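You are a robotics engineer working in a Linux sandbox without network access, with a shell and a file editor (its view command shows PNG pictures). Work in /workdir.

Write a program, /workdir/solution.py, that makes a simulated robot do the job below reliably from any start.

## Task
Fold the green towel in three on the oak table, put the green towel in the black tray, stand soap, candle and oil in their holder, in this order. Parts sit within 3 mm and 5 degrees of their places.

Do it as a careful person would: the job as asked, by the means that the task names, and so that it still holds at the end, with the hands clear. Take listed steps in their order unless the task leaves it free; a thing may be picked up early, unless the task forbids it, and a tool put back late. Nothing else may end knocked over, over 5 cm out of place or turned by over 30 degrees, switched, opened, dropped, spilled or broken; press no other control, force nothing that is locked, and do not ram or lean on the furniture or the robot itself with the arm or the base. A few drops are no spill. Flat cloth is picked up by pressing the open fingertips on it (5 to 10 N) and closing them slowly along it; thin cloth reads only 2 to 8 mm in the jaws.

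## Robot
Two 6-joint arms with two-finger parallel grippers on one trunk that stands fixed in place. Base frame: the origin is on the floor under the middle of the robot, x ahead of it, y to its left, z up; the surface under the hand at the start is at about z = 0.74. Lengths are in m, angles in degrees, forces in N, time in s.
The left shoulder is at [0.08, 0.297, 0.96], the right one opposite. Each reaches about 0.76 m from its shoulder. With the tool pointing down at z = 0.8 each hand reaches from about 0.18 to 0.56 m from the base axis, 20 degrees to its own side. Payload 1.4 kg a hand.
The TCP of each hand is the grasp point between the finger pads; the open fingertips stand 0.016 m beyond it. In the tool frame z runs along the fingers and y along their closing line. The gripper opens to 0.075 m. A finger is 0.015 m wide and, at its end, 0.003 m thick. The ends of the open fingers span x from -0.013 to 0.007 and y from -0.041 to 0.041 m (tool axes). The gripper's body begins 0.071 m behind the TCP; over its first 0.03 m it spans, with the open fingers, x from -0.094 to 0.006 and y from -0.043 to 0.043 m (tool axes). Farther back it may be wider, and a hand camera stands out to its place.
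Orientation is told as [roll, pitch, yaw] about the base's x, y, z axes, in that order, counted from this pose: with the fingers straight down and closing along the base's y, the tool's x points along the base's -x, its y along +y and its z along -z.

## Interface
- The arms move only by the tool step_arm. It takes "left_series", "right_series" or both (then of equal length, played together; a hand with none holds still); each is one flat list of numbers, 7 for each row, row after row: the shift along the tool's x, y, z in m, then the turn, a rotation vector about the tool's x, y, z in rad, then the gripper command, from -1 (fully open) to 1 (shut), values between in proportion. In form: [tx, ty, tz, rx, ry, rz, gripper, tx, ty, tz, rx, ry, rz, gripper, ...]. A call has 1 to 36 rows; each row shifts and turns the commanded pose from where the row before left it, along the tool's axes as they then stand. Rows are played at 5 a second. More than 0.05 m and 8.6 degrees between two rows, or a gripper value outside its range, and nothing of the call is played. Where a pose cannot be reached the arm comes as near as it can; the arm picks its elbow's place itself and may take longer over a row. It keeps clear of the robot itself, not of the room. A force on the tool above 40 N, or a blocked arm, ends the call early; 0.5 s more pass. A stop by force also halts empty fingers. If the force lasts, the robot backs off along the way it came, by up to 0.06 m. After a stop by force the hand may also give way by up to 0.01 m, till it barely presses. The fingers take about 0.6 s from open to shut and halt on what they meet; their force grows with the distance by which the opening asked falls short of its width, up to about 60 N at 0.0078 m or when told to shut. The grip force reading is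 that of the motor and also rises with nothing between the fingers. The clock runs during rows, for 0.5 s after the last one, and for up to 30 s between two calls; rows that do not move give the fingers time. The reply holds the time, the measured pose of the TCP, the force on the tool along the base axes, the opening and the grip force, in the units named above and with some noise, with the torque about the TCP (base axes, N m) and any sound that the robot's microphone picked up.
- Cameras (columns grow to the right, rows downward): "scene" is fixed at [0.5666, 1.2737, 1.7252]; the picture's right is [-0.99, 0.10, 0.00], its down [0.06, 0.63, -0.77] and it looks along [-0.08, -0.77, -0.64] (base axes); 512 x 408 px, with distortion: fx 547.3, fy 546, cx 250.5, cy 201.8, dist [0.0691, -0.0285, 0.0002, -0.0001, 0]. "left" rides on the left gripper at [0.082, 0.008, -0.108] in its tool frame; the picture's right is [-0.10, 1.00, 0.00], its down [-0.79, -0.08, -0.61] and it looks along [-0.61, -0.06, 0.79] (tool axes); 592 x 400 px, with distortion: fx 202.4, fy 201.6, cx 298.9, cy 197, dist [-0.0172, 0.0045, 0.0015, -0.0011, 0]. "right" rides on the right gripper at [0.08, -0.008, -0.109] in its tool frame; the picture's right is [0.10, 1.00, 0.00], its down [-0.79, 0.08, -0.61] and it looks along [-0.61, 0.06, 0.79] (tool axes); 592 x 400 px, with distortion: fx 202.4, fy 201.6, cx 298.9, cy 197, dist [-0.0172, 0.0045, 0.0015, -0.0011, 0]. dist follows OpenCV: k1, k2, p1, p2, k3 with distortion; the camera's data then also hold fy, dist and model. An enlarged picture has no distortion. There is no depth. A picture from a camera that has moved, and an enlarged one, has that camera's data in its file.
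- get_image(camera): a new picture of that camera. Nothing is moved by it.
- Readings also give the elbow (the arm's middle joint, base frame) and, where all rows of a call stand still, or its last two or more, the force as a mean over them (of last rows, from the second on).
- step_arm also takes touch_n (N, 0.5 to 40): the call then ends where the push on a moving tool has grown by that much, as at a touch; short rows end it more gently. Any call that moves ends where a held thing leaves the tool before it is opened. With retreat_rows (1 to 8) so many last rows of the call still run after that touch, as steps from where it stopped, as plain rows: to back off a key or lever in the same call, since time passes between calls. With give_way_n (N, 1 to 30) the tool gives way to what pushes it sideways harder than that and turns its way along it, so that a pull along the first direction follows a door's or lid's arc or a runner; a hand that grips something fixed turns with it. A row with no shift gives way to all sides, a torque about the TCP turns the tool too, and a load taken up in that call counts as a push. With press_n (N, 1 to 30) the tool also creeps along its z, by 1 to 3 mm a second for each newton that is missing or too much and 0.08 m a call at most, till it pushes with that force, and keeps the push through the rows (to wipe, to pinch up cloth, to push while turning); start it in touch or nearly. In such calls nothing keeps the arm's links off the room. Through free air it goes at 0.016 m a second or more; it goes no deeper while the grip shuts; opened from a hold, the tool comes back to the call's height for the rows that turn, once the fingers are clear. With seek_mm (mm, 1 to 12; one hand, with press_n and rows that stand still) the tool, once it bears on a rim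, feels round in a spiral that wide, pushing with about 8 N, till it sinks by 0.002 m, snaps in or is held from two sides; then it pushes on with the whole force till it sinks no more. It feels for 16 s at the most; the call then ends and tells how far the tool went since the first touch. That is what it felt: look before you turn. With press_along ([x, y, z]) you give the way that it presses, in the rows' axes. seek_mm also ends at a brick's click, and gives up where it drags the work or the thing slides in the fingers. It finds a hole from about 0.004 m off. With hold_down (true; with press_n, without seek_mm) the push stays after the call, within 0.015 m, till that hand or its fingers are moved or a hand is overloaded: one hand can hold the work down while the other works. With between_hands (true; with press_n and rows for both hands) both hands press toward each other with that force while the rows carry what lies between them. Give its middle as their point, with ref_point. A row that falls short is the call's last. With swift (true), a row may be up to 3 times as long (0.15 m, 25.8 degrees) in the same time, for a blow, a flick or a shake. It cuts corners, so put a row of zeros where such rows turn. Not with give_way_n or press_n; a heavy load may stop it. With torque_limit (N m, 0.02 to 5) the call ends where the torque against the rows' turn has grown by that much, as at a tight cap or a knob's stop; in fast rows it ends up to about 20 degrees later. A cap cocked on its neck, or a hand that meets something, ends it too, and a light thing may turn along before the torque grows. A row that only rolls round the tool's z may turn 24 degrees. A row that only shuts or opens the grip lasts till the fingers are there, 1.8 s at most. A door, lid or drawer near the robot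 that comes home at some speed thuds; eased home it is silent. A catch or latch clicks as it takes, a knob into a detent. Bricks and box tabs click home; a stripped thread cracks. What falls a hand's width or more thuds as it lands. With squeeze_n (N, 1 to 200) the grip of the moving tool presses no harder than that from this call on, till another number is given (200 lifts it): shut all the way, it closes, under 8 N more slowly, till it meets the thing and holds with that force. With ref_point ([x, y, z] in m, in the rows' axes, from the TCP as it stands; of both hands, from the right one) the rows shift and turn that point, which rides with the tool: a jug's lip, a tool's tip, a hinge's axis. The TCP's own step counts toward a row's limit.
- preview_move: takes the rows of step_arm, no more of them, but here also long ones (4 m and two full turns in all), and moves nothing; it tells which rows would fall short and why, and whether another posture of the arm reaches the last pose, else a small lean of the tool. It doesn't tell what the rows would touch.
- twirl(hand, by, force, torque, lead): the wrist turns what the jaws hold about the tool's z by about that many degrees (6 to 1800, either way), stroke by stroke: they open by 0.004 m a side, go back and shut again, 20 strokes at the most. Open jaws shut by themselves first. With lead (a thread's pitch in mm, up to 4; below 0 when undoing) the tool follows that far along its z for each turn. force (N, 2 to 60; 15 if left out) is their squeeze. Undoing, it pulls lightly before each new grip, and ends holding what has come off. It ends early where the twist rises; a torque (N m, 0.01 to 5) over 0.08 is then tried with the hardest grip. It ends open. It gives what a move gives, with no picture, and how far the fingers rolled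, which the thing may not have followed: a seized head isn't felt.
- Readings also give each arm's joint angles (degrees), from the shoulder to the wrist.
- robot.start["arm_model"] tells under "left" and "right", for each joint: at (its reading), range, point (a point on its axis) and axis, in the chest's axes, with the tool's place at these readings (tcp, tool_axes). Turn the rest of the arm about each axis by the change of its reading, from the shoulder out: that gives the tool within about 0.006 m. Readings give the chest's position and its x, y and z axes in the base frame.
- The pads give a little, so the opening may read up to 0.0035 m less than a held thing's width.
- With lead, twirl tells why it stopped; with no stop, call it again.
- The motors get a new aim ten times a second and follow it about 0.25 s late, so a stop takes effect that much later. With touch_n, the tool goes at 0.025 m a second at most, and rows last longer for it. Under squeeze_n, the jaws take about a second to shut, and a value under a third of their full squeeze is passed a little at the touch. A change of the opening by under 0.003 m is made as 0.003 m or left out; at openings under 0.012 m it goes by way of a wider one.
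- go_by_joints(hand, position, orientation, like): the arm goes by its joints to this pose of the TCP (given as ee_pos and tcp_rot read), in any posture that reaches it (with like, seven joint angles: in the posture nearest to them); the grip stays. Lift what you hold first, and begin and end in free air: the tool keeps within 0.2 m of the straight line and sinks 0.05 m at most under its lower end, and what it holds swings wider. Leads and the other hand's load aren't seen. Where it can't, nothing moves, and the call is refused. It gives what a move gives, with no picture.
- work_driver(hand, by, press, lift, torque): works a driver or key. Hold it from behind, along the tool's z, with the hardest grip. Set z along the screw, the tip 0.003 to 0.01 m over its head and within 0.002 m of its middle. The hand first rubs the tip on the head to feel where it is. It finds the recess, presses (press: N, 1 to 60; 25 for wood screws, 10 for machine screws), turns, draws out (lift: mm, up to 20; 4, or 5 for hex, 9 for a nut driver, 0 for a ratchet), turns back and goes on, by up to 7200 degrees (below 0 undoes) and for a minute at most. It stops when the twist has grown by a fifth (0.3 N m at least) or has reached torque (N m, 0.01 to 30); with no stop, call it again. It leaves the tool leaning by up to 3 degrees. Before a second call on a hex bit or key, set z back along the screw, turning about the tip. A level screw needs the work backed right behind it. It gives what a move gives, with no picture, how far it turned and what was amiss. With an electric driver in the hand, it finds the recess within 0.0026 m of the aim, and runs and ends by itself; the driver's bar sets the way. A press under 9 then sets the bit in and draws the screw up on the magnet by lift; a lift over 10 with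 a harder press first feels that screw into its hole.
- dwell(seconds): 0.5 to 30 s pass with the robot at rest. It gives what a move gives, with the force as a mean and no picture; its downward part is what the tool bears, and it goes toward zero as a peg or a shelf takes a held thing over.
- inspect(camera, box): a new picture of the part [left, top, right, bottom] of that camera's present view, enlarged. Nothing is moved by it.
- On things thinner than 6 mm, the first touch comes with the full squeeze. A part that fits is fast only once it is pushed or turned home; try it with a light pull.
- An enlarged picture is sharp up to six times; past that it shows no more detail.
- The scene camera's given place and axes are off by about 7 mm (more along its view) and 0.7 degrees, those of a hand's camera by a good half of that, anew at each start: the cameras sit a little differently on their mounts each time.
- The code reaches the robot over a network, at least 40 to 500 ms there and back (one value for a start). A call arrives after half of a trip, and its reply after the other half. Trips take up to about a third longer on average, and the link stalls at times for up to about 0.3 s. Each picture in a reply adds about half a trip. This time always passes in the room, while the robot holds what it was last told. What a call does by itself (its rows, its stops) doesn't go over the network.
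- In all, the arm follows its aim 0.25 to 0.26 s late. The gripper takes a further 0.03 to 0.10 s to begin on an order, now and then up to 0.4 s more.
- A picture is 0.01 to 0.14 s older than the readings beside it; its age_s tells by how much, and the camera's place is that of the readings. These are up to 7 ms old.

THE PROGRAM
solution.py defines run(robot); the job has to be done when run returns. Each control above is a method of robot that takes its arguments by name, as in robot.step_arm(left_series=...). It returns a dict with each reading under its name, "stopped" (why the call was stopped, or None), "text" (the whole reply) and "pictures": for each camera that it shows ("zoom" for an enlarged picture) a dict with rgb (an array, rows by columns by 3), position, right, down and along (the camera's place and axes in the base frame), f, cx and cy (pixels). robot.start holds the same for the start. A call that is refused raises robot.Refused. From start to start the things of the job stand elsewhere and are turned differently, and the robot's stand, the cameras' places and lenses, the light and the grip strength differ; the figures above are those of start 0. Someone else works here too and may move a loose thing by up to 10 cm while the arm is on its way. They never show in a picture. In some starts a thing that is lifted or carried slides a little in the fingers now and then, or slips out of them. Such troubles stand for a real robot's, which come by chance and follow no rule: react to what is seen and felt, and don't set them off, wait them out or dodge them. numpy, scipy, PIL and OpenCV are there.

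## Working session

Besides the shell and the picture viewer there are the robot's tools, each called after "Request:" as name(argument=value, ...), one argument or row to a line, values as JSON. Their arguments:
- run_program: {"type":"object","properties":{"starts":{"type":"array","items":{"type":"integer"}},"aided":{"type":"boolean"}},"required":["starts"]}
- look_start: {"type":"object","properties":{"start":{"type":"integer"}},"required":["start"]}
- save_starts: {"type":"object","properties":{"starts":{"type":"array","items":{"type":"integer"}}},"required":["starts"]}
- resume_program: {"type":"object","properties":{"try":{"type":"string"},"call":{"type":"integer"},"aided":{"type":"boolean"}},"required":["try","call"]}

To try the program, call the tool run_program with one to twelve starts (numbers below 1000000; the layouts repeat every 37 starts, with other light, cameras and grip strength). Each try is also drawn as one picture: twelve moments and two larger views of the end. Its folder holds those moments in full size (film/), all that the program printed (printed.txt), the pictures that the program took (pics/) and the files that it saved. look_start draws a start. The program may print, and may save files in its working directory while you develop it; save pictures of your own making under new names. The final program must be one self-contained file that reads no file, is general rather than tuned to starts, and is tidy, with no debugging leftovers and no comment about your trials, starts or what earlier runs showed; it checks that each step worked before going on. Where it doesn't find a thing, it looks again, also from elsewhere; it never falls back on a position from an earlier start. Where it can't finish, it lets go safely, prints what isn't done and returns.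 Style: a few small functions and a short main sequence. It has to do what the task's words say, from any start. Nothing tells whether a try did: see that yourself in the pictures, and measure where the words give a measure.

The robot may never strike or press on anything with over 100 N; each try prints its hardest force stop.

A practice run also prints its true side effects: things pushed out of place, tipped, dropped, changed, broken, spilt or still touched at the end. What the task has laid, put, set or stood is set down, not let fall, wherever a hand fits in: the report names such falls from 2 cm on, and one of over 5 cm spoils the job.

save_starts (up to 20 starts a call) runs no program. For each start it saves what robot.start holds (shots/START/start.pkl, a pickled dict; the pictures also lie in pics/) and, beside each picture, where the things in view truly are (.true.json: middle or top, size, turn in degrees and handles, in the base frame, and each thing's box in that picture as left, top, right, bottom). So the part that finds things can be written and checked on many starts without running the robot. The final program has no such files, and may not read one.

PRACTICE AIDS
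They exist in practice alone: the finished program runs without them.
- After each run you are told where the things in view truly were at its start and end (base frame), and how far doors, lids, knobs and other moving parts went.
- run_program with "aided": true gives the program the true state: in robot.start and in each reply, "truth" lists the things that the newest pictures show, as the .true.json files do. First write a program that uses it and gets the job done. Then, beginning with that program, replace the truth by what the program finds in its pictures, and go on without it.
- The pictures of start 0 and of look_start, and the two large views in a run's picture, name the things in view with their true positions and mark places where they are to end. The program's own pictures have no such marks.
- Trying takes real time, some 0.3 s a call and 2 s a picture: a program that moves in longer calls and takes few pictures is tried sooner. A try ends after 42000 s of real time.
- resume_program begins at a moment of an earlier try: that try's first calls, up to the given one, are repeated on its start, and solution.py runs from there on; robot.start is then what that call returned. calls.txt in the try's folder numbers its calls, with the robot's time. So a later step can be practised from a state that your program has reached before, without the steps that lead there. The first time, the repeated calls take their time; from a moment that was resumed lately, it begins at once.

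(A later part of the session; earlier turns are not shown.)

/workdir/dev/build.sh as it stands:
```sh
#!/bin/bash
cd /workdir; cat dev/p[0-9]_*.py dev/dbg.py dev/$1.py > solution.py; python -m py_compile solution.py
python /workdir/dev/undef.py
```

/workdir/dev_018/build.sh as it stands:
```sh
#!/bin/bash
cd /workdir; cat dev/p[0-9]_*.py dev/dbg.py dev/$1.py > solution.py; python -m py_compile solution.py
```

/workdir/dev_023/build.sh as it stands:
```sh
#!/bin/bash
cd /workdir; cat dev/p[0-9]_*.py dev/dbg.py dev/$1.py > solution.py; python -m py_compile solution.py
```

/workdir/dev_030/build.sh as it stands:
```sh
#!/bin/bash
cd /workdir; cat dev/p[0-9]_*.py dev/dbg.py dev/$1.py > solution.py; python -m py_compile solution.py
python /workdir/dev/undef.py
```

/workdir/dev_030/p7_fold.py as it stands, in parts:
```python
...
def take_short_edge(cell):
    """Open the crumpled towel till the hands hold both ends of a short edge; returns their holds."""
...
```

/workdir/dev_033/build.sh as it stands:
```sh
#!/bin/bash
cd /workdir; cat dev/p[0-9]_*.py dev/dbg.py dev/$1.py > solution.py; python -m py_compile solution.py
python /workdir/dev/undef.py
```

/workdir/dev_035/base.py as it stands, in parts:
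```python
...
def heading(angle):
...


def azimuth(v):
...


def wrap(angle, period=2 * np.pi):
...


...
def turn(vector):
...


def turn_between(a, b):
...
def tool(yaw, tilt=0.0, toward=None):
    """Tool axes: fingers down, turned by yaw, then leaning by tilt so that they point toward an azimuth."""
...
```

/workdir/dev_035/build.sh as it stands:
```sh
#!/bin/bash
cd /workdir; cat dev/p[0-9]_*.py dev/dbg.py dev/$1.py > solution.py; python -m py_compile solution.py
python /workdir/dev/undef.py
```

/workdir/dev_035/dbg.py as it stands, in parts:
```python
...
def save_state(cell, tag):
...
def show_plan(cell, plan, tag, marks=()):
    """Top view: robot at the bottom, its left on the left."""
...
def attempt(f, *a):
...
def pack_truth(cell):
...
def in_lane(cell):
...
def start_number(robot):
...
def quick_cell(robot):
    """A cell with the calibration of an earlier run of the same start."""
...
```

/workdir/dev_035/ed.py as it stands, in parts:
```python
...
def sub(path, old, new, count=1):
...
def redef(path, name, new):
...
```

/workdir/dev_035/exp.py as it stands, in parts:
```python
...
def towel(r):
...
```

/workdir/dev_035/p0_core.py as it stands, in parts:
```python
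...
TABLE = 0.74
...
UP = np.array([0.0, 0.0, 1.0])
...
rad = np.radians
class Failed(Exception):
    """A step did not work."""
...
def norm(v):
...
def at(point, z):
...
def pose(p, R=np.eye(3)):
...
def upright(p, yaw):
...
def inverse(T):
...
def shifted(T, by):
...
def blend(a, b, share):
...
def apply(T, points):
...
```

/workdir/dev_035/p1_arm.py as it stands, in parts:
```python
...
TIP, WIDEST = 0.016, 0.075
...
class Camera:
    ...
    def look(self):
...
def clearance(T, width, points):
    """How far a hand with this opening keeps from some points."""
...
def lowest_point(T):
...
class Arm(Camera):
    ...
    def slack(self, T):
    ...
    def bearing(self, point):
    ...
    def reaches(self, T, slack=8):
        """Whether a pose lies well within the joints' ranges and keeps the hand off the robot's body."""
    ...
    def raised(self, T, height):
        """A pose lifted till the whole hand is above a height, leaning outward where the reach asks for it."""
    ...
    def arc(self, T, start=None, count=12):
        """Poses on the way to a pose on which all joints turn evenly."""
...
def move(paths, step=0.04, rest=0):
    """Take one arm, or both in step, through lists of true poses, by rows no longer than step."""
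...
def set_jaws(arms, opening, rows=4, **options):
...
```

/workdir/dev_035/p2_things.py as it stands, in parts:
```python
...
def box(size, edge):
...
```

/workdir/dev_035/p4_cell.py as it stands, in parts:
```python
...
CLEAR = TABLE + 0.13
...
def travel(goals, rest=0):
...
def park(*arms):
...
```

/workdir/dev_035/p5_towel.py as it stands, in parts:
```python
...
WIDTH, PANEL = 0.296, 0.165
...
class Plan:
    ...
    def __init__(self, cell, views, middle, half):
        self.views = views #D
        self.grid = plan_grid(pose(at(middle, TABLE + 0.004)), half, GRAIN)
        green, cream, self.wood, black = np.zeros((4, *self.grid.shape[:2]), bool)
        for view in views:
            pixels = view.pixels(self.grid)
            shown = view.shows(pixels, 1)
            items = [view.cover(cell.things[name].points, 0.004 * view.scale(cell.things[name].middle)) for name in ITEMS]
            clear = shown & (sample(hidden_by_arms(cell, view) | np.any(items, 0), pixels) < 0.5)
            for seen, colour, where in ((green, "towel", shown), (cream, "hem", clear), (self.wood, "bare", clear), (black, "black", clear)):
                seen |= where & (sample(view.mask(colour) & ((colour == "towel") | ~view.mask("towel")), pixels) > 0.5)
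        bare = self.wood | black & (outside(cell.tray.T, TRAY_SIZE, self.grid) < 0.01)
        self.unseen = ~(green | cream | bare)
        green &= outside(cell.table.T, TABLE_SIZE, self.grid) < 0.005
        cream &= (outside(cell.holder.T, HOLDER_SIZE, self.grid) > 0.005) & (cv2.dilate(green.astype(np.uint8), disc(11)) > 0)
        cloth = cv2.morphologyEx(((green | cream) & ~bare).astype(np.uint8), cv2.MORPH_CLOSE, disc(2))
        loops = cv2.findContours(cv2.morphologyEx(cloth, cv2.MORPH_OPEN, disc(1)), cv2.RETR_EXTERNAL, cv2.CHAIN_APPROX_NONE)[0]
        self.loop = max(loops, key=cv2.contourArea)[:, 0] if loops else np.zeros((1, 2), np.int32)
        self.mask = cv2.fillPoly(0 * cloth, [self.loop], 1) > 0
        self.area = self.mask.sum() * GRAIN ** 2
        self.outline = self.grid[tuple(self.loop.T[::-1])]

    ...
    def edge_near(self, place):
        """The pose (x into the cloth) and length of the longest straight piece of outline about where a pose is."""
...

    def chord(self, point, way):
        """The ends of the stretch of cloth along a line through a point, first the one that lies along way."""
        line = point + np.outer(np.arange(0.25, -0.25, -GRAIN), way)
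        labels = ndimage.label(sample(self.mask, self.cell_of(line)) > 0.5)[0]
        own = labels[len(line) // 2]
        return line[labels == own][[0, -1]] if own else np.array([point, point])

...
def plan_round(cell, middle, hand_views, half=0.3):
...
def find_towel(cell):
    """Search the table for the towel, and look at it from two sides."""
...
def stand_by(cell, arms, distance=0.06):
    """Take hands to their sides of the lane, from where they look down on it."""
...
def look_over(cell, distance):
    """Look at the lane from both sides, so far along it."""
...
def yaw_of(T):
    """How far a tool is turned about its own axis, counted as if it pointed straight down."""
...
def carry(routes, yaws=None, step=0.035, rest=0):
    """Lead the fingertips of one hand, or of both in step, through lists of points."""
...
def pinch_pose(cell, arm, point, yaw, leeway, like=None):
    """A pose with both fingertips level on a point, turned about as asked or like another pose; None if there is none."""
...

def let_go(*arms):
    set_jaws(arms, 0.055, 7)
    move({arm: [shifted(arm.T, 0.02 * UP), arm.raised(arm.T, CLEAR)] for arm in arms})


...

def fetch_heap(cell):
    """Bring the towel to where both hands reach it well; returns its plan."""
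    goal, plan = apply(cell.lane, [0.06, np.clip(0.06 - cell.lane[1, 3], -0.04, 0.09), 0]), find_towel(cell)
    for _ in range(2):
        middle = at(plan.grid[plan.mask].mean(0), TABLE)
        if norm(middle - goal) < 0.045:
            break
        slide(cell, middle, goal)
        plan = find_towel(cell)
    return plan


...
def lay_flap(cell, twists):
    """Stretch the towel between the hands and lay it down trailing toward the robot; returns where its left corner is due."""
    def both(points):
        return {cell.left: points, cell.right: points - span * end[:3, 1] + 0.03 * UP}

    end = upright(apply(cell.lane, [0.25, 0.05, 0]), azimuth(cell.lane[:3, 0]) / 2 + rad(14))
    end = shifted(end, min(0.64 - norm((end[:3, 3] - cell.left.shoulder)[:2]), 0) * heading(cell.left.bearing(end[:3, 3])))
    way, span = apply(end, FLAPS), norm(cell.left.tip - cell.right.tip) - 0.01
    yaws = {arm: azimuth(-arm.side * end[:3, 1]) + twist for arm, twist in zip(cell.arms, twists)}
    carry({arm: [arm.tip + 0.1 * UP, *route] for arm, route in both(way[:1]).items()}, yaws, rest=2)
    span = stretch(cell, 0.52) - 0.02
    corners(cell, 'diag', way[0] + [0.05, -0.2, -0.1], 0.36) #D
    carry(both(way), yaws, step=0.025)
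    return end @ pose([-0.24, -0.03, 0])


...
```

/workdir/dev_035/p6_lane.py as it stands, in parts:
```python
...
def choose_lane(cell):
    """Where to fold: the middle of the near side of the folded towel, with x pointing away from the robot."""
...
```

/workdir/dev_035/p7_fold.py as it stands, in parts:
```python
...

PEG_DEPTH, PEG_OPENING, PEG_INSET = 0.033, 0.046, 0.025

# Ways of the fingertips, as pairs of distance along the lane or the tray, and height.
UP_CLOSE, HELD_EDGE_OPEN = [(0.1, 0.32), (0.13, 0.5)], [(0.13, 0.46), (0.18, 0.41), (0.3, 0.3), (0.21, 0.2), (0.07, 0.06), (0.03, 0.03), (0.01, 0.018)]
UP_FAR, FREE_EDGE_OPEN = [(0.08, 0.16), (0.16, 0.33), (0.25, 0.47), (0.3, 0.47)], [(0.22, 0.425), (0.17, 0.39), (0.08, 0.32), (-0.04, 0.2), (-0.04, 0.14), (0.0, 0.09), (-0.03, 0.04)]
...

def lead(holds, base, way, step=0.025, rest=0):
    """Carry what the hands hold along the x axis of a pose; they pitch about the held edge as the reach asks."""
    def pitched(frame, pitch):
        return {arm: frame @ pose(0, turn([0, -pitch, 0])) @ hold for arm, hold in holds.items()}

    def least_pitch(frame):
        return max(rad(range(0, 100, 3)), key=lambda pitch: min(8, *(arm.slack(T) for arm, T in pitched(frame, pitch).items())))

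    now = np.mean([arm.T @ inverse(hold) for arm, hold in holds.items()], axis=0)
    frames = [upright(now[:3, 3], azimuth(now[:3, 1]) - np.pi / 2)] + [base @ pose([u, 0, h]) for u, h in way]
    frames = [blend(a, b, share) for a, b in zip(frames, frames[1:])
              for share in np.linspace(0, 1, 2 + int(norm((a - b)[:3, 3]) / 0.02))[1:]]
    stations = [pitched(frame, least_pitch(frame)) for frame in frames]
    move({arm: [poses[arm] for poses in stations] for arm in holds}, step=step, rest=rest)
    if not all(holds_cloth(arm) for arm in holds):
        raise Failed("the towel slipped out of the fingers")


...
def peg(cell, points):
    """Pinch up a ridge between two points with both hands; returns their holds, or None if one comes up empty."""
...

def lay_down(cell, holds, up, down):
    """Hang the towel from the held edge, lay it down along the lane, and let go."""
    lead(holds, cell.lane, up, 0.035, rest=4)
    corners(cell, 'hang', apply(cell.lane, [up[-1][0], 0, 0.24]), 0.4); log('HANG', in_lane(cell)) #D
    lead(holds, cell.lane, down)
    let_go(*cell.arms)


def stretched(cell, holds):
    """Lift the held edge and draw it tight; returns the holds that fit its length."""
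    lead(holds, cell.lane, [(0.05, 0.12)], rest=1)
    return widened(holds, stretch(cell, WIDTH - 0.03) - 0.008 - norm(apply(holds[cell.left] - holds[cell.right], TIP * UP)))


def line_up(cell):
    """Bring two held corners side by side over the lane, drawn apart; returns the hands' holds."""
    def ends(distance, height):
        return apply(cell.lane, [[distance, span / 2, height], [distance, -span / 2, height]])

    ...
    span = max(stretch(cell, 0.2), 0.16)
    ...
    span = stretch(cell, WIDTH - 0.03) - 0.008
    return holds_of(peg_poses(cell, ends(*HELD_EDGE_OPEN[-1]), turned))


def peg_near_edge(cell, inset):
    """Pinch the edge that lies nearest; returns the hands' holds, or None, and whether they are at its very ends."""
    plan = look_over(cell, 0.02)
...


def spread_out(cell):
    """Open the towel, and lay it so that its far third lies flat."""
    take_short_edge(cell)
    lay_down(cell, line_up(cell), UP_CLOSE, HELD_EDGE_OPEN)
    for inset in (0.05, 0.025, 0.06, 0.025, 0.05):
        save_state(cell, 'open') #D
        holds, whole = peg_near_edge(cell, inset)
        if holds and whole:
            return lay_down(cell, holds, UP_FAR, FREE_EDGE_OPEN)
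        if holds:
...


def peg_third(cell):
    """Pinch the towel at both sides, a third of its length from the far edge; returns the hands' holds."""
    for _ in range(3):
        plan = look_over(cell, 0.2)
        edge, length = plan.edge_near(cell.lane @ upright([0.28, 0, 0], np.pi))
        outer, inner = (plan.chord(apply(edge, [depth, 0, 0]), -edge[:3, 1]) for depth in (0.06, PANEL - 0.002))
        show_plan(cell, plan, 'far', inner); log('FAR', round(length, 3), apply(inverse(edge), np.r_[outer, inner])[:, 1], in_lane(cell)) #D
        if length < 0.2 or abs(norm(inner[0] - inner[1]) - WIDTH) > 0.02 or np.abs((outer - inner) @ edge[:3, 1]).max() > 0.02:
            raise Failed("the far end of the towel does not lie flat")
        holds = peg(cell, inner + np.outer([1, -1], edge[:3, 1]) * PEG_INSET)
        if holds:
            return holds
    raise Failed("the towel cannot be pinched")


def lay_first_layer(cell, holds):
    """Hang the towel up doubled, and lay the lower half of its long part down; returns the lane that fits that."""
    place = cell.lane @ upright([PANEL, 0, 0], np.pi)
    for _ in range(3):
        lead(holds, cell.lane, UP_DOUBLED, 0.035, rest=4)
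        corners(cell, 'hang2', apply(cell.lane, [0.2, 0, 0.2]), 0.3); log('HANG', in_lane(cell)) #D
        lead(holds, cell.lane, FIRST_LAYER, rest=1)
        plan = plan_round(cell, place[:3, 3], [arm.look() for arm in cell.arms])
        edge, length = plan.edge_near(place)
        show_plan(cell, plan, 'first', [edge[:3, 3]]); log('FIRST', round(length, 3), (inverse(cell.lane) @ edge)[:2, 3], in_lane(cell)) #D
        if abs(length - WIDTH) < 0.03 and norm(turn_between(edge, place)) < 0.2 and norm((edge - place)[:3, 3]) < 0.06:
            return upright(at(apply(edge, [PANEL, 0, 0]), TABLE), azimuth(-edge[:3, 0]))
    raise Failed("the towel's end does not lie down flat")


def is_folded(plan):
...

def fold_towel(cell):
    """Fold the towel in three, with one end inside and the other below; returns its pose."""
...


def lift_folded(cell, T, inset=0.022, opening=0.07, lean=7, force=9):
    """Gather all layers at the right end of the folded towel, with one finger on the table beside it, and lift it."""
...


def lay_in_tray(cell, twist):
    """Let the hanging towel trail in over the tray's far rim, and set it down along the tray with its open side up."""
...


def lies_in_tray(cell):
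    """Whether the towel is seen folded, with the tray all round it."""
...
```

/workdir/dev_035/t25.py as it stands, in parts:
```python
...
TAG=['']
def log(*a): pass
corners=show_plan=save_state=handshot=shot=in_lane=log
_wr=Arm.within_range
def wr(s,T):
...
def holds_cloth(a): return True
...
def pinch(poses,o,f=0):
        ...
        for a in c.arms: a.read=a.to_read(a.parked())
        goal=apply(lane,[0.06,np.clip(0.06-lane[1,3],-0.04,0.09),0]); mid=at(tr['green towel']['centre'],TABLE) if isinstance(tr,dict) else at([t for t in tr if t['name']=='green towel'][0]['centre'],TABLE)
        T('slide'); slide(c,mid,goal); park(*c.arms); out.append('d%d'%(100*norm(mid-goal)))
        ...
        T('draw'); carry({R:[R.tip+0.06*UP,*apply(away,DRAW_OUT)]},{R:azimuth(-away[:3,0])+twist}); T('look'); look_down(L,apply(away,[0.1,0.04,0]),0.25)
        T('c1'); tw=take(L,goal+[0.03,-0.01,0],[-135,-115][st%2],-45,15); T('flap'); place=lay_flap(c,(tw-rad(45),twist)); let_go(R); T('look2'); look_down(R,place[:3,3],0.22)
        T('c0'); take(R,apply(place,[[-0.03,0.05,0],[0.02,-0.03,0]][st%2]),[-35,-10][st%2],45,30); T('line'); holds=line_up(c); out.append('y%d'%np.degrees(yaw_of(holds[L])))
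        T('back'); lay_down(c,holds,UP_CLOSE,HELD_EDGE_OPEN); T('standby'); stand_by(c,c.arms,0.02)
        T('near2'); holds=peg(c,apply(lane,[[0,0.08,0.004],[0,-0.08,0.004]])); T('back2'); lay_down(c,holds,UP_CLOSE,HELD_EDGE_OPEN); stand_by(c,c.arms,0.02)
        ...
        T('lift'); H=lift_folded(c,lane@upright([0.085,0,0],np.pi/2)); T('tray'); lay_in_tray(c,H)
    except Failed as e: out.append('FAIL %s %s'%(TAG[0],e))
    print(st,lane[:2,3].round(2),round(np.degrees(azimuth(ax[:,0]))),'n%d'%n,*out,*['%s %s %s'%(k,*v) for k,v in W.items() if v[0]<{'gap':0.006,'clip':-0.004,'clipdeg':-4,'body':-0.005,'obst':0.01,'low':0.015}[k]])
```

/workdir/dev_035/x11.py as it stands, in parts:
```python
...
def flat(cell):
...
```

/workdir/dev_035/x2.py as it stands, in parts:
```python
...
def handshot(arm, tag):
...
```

```bash
cd /workdir/dev; cat ed.py; python - <<'E'
from ed import *
import re
s=open('p7_fold.py').read()
a=s.index('UP_CLOSE, HELD'); b=s.index('def lead(')
s=s[:a]+'''UP_OPEN = [(0.1, 0.32), (0.16, 0.5)]
HELD_END_OPEN = [(0.21, 0.465), (0.25, 0.41), (0.32, 0.33), (0.24, 0.22), (0.07, 0.06), (0.025, 0.03), (0.005, 0.018)]
UP_DOUBLED = [(0.11, 0.12), (0.05, 0.25), (0.01, 0.36)]
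FIRST_LAYER = [(0.01, 0.335), (0.09, 0.297), (0.14, 0.26), (0.23, 0.19)]
UPPER_LAYERS = [(0.2, 0.155), (0.15, 0.145), (0.095, 0.125), (0.053, 0.083), (0.032, 0.045), (0.028, 0.024)]
UP_FOLDED = [(0.03, 0.12), (0.1, 0.23), (0.13, 0.31)]
INTO_TRAY = [(0.18, 0.3), (0.18, 0.255), (0.11, 0.225), (0.02, 0.155), (-0.072, 0.075), (-0.107, 0.03)]


'''+s[b:]
open('p7_fold.py','w').write(s)
redef('p7_fold','lead','''def lead(holds, base, way, step=0.025, rest=0, lean=0):
    """Carry what the hands hold along the x axis of a pose; they pitch about the held edge, to lean or as the reach asks."""
    def pitched(frame, pitch):
        return {arm: frame @ pose(0, turn([0, -rad(pitch), 0])) @ hold for arm, hold in holds.items()}

    def station(frame, wanted):
        choices = (pitched(frame, pitch) for pitch in sorted(range(0, 100, 3), key=lambda pitch: abs(pitch - wanted)))
        return max(choices, key=lambda poses: min(8 if arm.reaches(T) else min(arm.slack(T), 7) for arm, T in poses.items()))

    now = np.mean([arm.T @ inverse(hold) for arm, hold in holds.items()], axis=0)
    frames = [upright(now[:3, 3], azimuth(now[:3, 1]) - np.pi / 2)] + [base @ pose([u, 0, h]) for u, h in way]
    frames = [blend(a, b, share) for a, b in zip(frames, frames[1:])
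              for share in np.linspace(0, 1, 2 + int(norm((a - b)[:3, 3]) / 0.02))[1:]]
    stations = [station(frame, wanted) for frame, wanted in zip(frames, np.linspace(0, lean, len(frames)))]
    move({arm: [poses[arm] for poses in stations] for arm in holds}, step=step, rest=rest)
    if not all(holds_cloth(arm) for arm in holds):
        raise Failed("the towel slipped out of the fingers")
''')
redef('p7_fold','lay_down','')
redef('p7_fold','stretched','')
redef('p7_fold','peg_near_edge','')
sub('p7_fold','HELD_EDGE_OPEN[-1]','HELD_END_OPEN[-1]')
redef('p7_fold','spread_out','''def spread_out(cell):
    """Hang the towel from a short edge, and lay it along the lane so that its near half lies flat."""
    take_short_edge(cell)
    holds = line_up(cell)
    lead(holds, cell.lane, UP_OPEN, 0.035, rest=4)
    corners(cell, 'hang', apply(cell.lane, [0.16, 0, 0.24]), 0.4); log('HANG', in_lane(cell)) #D
    lead(holds, cell.lane, HELD_END_OPEN)
    let_go(*cell.arms)
''')
redef('p7_fold','peg_third','''def peg_third(cell):
    """Pinch the towel at both sides, a third of its length from the near end; returns the hands' holds."""
    for _ in range(3):
        plan = look_over(cell, 0.12)
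        stripe = plan.stripe_near(cell.lane @ pose([0.22, 0, 0]))
        show_plan(cell, plan, 'open') #D
        if stripe is None:
            raise Failed("the towel does not lie open")
        outer, inner = (plan.chord(apply(stripe, [-back, 0, 0]), stripe[:3, 1]) for back in (0.16, PANEL / 2))
        log('STRIPE', (inverse(cell.lane) @ stripe)[:2, 3], round(np.degrees(azimuth(stripe[:3, 0]))), apply(inverse(stripe), np.r_[outer, inner])[:, 1], in_lane(cell)) #D
        if abs(norm(inner[0] - inner[1]) - WIDTH) > 0.02 or np.abs((outer - inner) @ stripe[:3, 1]).max() > 0.025:
            raise Failed("the towel does not lie flat")
        holds = peg(cell, inner - np.outer([1, -1], stripe[:3, 1]) * PEG_INSET)
        if holds:
            return holds
    raise Failed("the towel cannot be pinched")
''')
redef('p7_fold','lay_first_layer','''def lay_first_layer(cell, holds):
    """Hang the towel up doubled, and lay the lower half of its long part down; returns the pose of its end."""
    place = cell.lane @ pose([0.03, 0, 0])
    for skew in (0.1, 0.15, 0.2):
        lead(holds, cell.lane, UP_DOUBLED, 0.035, rest=5)
        corners(cell, 'hang2', apply(cell.lane, [0.05, 0, 0.2]), 0.3); log('HANG', in_lane(cell)) #D
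        lead(holds, cell.lane, FIRST_LAYER, rest=1)
        plan = plan_round(cell, place[:3, 3], [arm.look() for arm in cell.arms])
        edge, length = plan.edge_near(place)
        show_plan(cell, plan, 'first', [edge[:3, 3]]); log('FIRST', round(length, 3), (inverse(cell.lane) @ edge)[:2, 3], in_lane(cell)) #D
        if abs(length - WIDTH) < 0.03 and norm(turn_between(edge, place)) < skew and norm((edge - place)[:3, 3]) < 0.06:
            return upright(at(edge[:3, 3], TABLE), azimuth(edge[:3, 0]))
    raise Failed("the towel's end does not lie down flat")
''')
redef('p7_fold','fold_towel','''def fold_towel(cell, lean=30):
    """Fold the towel in three, with one end inside and the other below; returns its pose."""
    spread_out(cell)
    save_state(cell, 'open') #D
    holds = peg_third(cell)
    lead(holds, lay_first_layer(cell, holds), UPPER_LAYERS, 0.02, lean=lean)
    let_go(*cell.arms, opening=0.04)
    plan = look_over(cell, 0.11)
    show_plan(cell, plan, 'pack'); corners(cell, 'packside', plan.box[0][:3, 3], 0.25); log('PACK', plan.box[1], round(plan.area / plan.box[1].prod(), 2), pack_truth(cell)) #D
    if not is_folded(plan):
        raise Failed("the towel does not lie folded in three")
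    return plan.box[0]
''')
redef('p7_fold','lift_folded','''def tray_frame(cell):
    """The tray's pose with x along it, away from the robot."""
    return cell.tray.T @ upright(0, np.pi * (cell.tray.T[0, 0] < 0))


def scoop_pose(cell, end):
    """The pose that gathers all layers at an end of the folded towel, with one finger on the table beside it."""
    spot = end @ pose([0.022, 0, 0.01])
    T = pinch_pose(cell, cell.right, spot[:3, 3], azimuth(spot[:3, 1]), 0)
    return None if T is None else spot @ pose(0, turn([0, -rad(7), 0])) @ inverse(spot) @ T


def lift_folded(cell, T):
    """Lift the folded towel by the end that suits the wrist; returns the hand's twist to the towel."""
    def effort(end):
        grip = scoop_pose(cell, end)
        return np.inf if grip is None else abs(wrap(yaw_of(grip) - azimuth(-end[:3, 0])) + ahead) + np.arccos(-grip[2, 2])

    arm = cell.right
    park(cell.left)
    ahead = azimuth(tray_frame(cell)[:3, 0]) - arm.bearing(cell.tray.middle)
    end = min((T @ upright(0, half) @ pose([-WIDTH / 2, 0, 0]) for half in (0, np.pi)), key=effort)
    grip = scoop_pose(cell, end)
    if grip is None:
        raise Failed("the folded towel is out of reach")
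    arm.opening = 0.07
    travel({arm: arm.raised(grip, TABLE + 0.05)})
    if not pinch({arm: grip}, 0.07, 9):
        raise Failed("the folded towel cannot be pinched")
    log('END', round(1000 * arm.width, 1), 'left' if end[1, 0] < 0 else 'right'); handshot(arm, 'end') #D
    carry({arm: [apply(end, [u, 0, h]) for u, h in UP_FOLDED]}, {arm: yaw_of(grip)}, step=0.02)
    return wrap(yaw_of(grip) - azimuth(-end[:3, 0]))
''')
redef('p7_fold','lay_in_tray','''def over_tray(cell, u, h, lean, twist):
    """A pose over the tray's middle line that leans along it with the held edge level, or the most like that within reach."""
    arm, tray = cell.right, tray_frame(cell)
    changes = sorted(product(range(-60, 31, 5), range(-50, 51, 5), range(0, 11)), key=lambda change: norm(np.multiply(change, [1, 2.5, 15])))
    for tilt, swing, short in changes:
        toward = azimuth(tray[:3, 0]) + rad(swing)
        T = pose(apply(tray, [u - short / 100, 0, h]), tool(toward + twist, rad(lean + tilt), toward)) @ pose(-TIP * UP)
        if arm.reaches(T, 5) and clearance(T, 0.04, cell.tray.skin) > 0.008 and lowest_point(T) > TABLE - 0.005:
            log('OVER', u, h, lean + tilt, swing, short) #D
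            return T
    raise Failed("the tray is out of reach")


def lay_in_tray(cell, twist, lean=90):
    """Let the hanging towel trail in over the tray's far rim, and set it down along the tray with its open side up."""
    arm = cell.right
    path = [over_tray(cell, u, h, np.interp(h, (0.03, 0.16), (50, lean)), twist) for u, h in INTO_TRAY]
    move({arm: [arm.raised(T, TABLE + 0.27) for T in arm.arc(path[0])[:-1]] + path[:1]}, step=0.025, rest=4)
    corners(cell, 'over', arm.tip - 0.13 * UP, 0.3) #D
    move({arm: path[1:]}, step=0.02)
    let_go(arm, opening=0.04)
''')
sub('p5_towel','''def let_go(*arms):
    set_jaws(arms, 0.055, 7)
    move({arm: [shifted(arm.T, 0.02 * UP), arm.raised(arm.T, CLEAR)] for arm in arms})''','''def let_go(*arms, opening=0.055):
    set_jaws(arms, opening, 7)
    move({arm: [T, arm.raised(T, CLEAR)] for arm in arms for T in [arm.T @ pose(-0.025 * UP)]})''')
sub('p5_towel','''        self.area = self.mask''','''        self.cream = cream & self.mask
        self.area = self.mask''')
sub('p5_towel','''    def chord(self, point, way):''','''    def stripe_near(self, place):
        """The pose of the towel's middle stripe, if it lies straight along the y of a pose and near it; else None."""
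        points = apply(inverse(place), self.grid[self.cream])
        points = points[(np.abs(points[:, :2]) < [0.09, 0.12]).all(1)]
        line = [0, np.median(points[:, 0]) if len(points) else 0]
        for within in (0.035, 0.02, 0.012):
            u, v = points[np.abs(points[:, 0] - np.polyval(line, points[:, 1])) < within, :2].T
            if len(u) < 100 or np.ptp(v) < 0.16:
                return None
            line = np.polyfit(v, u, 1)
        return place @ upright([line[1], 0, 0.004], -np.arctan(line[0]))

    def chord(self, point, way):''')
sub('p5_towel','''    goal, plan = apply(cell.lane, [0.06, np.clip(0.06 - cell.lane[1, 3], -0.04, 0.09), 0]), find_towel(cell)
''','''    goal, plan = heap_place(cell), find_towel(cell)
''')
sub('p5_towel','''def fetch_heap(cell):''','''def heap_place(cell):
    place = apply(cell.lane, [0.06, np.clip(0.06 - cell.lane[1, 3], -0.04, 0.09), 0])
    return place - np.clip(norm((place - cell.left.shoulder)[:2]) - 0.49, 0, 0.08) * heading(cell.left.bearing(place))


def fetch_heap(cell):''')
sub('p5_towel','apply(cell.lane, [0.25, 0.05, 0])','apply(cell.lane, [0.25, np.clip(0.07 - cell.lane[1, 3], -0.07, 0.05), 0])')
sub('p7_fold','PEG_DEPTH, PEG_OPENING, PEG_INSET = 0.033, 0.046, 0.025','PEG_OPENING, PEG_INSET = 0.046, 0.025')
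s=open('t25.py').read()
s=s.replace("goal=apply(lane,[0.06,np.clip(0.06-lane[1,3],-0.04,0.09),0])","goal=heap_place(c)").replace("goal+[0.03,-0.01,0],[-135,-115]","goal+[0.055,0.0,0],[-128,-110]")
a=s.index("        T('back')"); b=s.index("    except Failed")
s=s[:a]+'''        T('back'); lead(holds,lane,UP_OPEN); lead(holds,lane,HELD_END_OPEN); let_go(*c.arms); T('standby'); stand_by(c,c.arms,0.12)
        T('third'); holds=peg(c,apply(lane,[[0.137,0.123,0.004],[0.137,-0.123,0.004]]))
        T('up2'); lead(holds,lane,UP_DOUBLED); T('first'); lead(holds,lane,FIRST_LAYER); out.append('p%d'%np.degrees(np.arcsin(L.T[0,2]))); T('upper'); lead(holds,lane@pose([0.03,0,0]),UPPER_LAYERS,lean=30); out.append('p%d'%np.degrees(np.arcsin(L.T[0,2]))); T('go'); let_go(*c.arms); stand_by(c,c.arms,0.11)
        T('lift'); H=lift_folded(c,lane@upright([0.115,0,0],np.pi/2)); T('tray'); OV.clear(); lay_in_tray(c,H); out.append('%d %s %s'%(np.degrees(H),OV[1],OV[-1]))
'''+s[b:]
s=s.replace("def log(*a): pass","OV=[]\ndef log(*a):\n    if a and isinstance(a[0],str) and a[0]=='OVER': OV.append([int(v) for v in a[3:]])")
open('t25.py','w').write(s)
E
cd /workdir; time python dev/t25.py 2>&1 | cut -c1-200
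```

```text
import re
def sub(path, old, new, count=1):
    path='/workdir/dev/'+path+'.py'
    s=open(path).read(); assert old in s, (path, old[:60]); open(path,'w').write(s.replace(old,new,count))
def redef(path, name, new):
    path='/workdir/dev/'+path+'.py'
    s=open(path).read(); m=re.search(r'^def %s\(.*?\n(?=\n\n|\Z)'%name, s, re.S|re.M); assert m,name
    open(path,'w').write(s[:m.start()]+new.strip('\n')+'\n'+s[m.end():] if new else s[:m.start()]+s[m.end()+2:])
0 [0.34 0.03] 0 n1 d13 t0 t0 t4 y90 p23 p29 90 [90, 0, 0] [45, 0, 0] gap 0.0 line
1 [ 0.33 -0.04] 0 n1 d19 t0 t0 t0 y80 p20 p29 90 [90, 0, 0] [15, 0, 0]
2 [ 0.33 -0.06] 0 n2 d29 t0 t0 t0 y80 p23 p29 -88 [90, 0, 0] [50, 0, 0]
3 [ 0.34 -0.1 ] 0 n0 d9 t0 t0 t15 y-90 p25 p28 -89 [90, 0, 0] [50, 0, 0]
4 [ 0.3  -0.17] 0 n1 d17 t0 t24 t0 y60 p21 p19 -89 [90, 0, 0] [50, 0, 0]
5 [ 0.3  -0.26] 0 n2 d29 t0 t19 t0 y-90 p27 p20 -89 [90, 0, 0] [50, -10, 0]
6 [ 0.36 -0.05] 0 n1 d21 t0 t7 t0 y80 p29 p29 -88 [90, 0, 0] [50, 0, 0]
7 [ 0.33 -0.04] 0 n2 d18 t0 t0 t0 y80 p20 p29 -88 [90, 0, 0] [40, 0, 0]
8 [ 0.37 -0.09] 0 n1 d13 t0 t15 t0 y80 p31 p29 FAIL tray the tray is out of reach
9 [ 0.37 -0.04] 0 n1 d20 t7 t0 t19 y-90 p29 p29 -87 [90, 0, 0] [50, 0, 0]
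10 [ 0.32 -0.14] 0 n0 d6 t0 t0 t11 y-90 p25 p25 -89 [90, 0, 0] [50, 0, 0]
11 [ 0.33 -0.07] 0 n2 d16 t0 t0 t19 y-90 p23 p29 -89 [90, 0, 0] [50, 0, 0]
12 [ 0.33 -0.05] 0 n0 d15 t0 t0 t0 y80 p23 p29 -88 [90, 0, 0] [50, 0, 0]
13 [ 0.33 -0.05] 0 n2 d15 t0 t0 t0 y80 p23 p29 -88 [90, 0, 0] [50, 0, 0]
14 [ 0.31 -0.22] 0 n3 d37 t0 t15 t7 y-90 p25 p20 -89 [90, -20, 3] [50, 0, 0]
15 [ 0.34 -0.03] 0 n0 d9 t0 t0 t0 y80 p23 p29 90 [90, 0, 0] [35, 0, 0]
16 [ 0.33 -0.05] 0 n0 d5 t0 t0 t0 y80 p23 p29 -88 [90, 0, 0] [35, 5, 0]
17 [ 0.34 -0.03] 0 n2 d27 t0 t0 t0 y80 p23 p29 -88 [90, 0, 0] [50, 0, 0]
18 [ 0.3  -0.27] 0 n1 d24 t0 t7 t4 y-90 p29 p20 -89 [90, 0, 0] [50, 0, 0] body -0.009 line
19 [ 0.33 -0.01] 0 n0 d15 t0 t0 t0 y80 p17 p29 -87 [90, 0, 0] [50, 0, 0] body -0.012 tray
20 [ 0.36 -0.04] -10 n1 d11 t4 t11 t0 y89 p27 p25 90 [90, 0, 0] [35, -5, 0]
21 [0.34 0.1 ] 0 n1 d16 t0 t0 t0 y90 p26 p29 89 [90, 0, 0] [50, 0, 0]
22 [ 0.34 -0.05] 0 n3 d33 t0 t0 t0 y80 p23 p29 -88 [90, 0, 0] [50, 0, 0]
23 [ 0.3  -0.27] 0 n3 d29 t0 t19 t0 y-90 p29 p20 -89 [90, 0, 0] [50, 0, 0]
24 [ 0.33 -0.03] 0 n0 d7 t0 t0 t0 y80 p20 p29 90 [90, 0, 0] [0, 0, 0]
25 [ 0.33 -0.18] 0 n1 d23 t0 t32 t0 y70 p26 p24 -89 [90, 0, 0] [50, 0, 0]
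26 [ 0.33 -0.03] 0 n0 d11 t0 t0 t0 y80 p20 p29 90 [90, 0, 0] [30, -5, 0]
27 [ 0.32 -0.14] 0 n1 d21 t0 t15 t15 y-90 p25 p25 -89 [90, 0, 0] [50, 0, 0]
28 [ 0.33 -0.06] 0 n0 d16 t0 t0 t0 y80 p23 p29 -88 [90, 0, 0] [45, 0, 0]
29 [0.32 0.16] 0 n0 d7 t0 t0 t0 y90 p26 p23 89 [90, 0, 0] [10, 0, 0] obst 0.003 c0
30 [ 0.32 -0.12] 0 n0 d11 t0 t0 t15 y-90 p22 p25 -89 [90, 0, 0] [50, 0, 0]
31 [0.33 0.01] 0 n2 d5 t0 t0 t0 y90 p17 p29 90 [90, 0, 0] [30, -5, 0]
32 [ 0.34 -0.03] 0 n1 d8 t0 t0 t0 y80 p23 p29 90 [90, 0, 0] [45, 0, 0]
33 [ 0.34 -0.09] 0 n1 d24 t0 t0 t19 y-90 p26 p29 -89 [90, 0, 0] [50, 0, 0]
34 [ 0.33 -0.22] 0 n2 d19 t0 t24 t0 y60 p28 p23 -89 [90, -10, 0] [50, 0, 0]
35 [ 0.33 -0.07] 0 n1 d19 t0 t0 t19 y-90 p23 p29 -89 [90, 0, 0] [35, 0, 0]
36 [ 0.33 -0.05] 0 n0 d15 t0 t0 t0 y80 p23 p29 -88 [90, 0, 0] [45, 0, 0]
real	3m20.132s
user	3m19.815s
sys	0m0.112s
```

```bash
cd /workdir; cat > dev/x19.py <<'E'
def experiment(robot):
    cell = quick_cell(robot); cell.lane = choose_lane(cell)
    i = [3,10,12,15,16,19,24,26,28,29,30,36].index(start_number(robot))
    a, b = (10, 30, 45)[i % 3], (70, 90, 110)[i // 4]
    log('VARIANT', a, b)
    def go():
        T = fold_towel(cell, a)
        cell.extra['pack'] = T; save_state(cell, 'pack')
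        lay_in_tray(cell, lift_folded(cell, T), b)
        log('DONE', lies_in_tray(cell))
    attempt(go)
E
dev/build.sh x19
```

```text
(no output)
```

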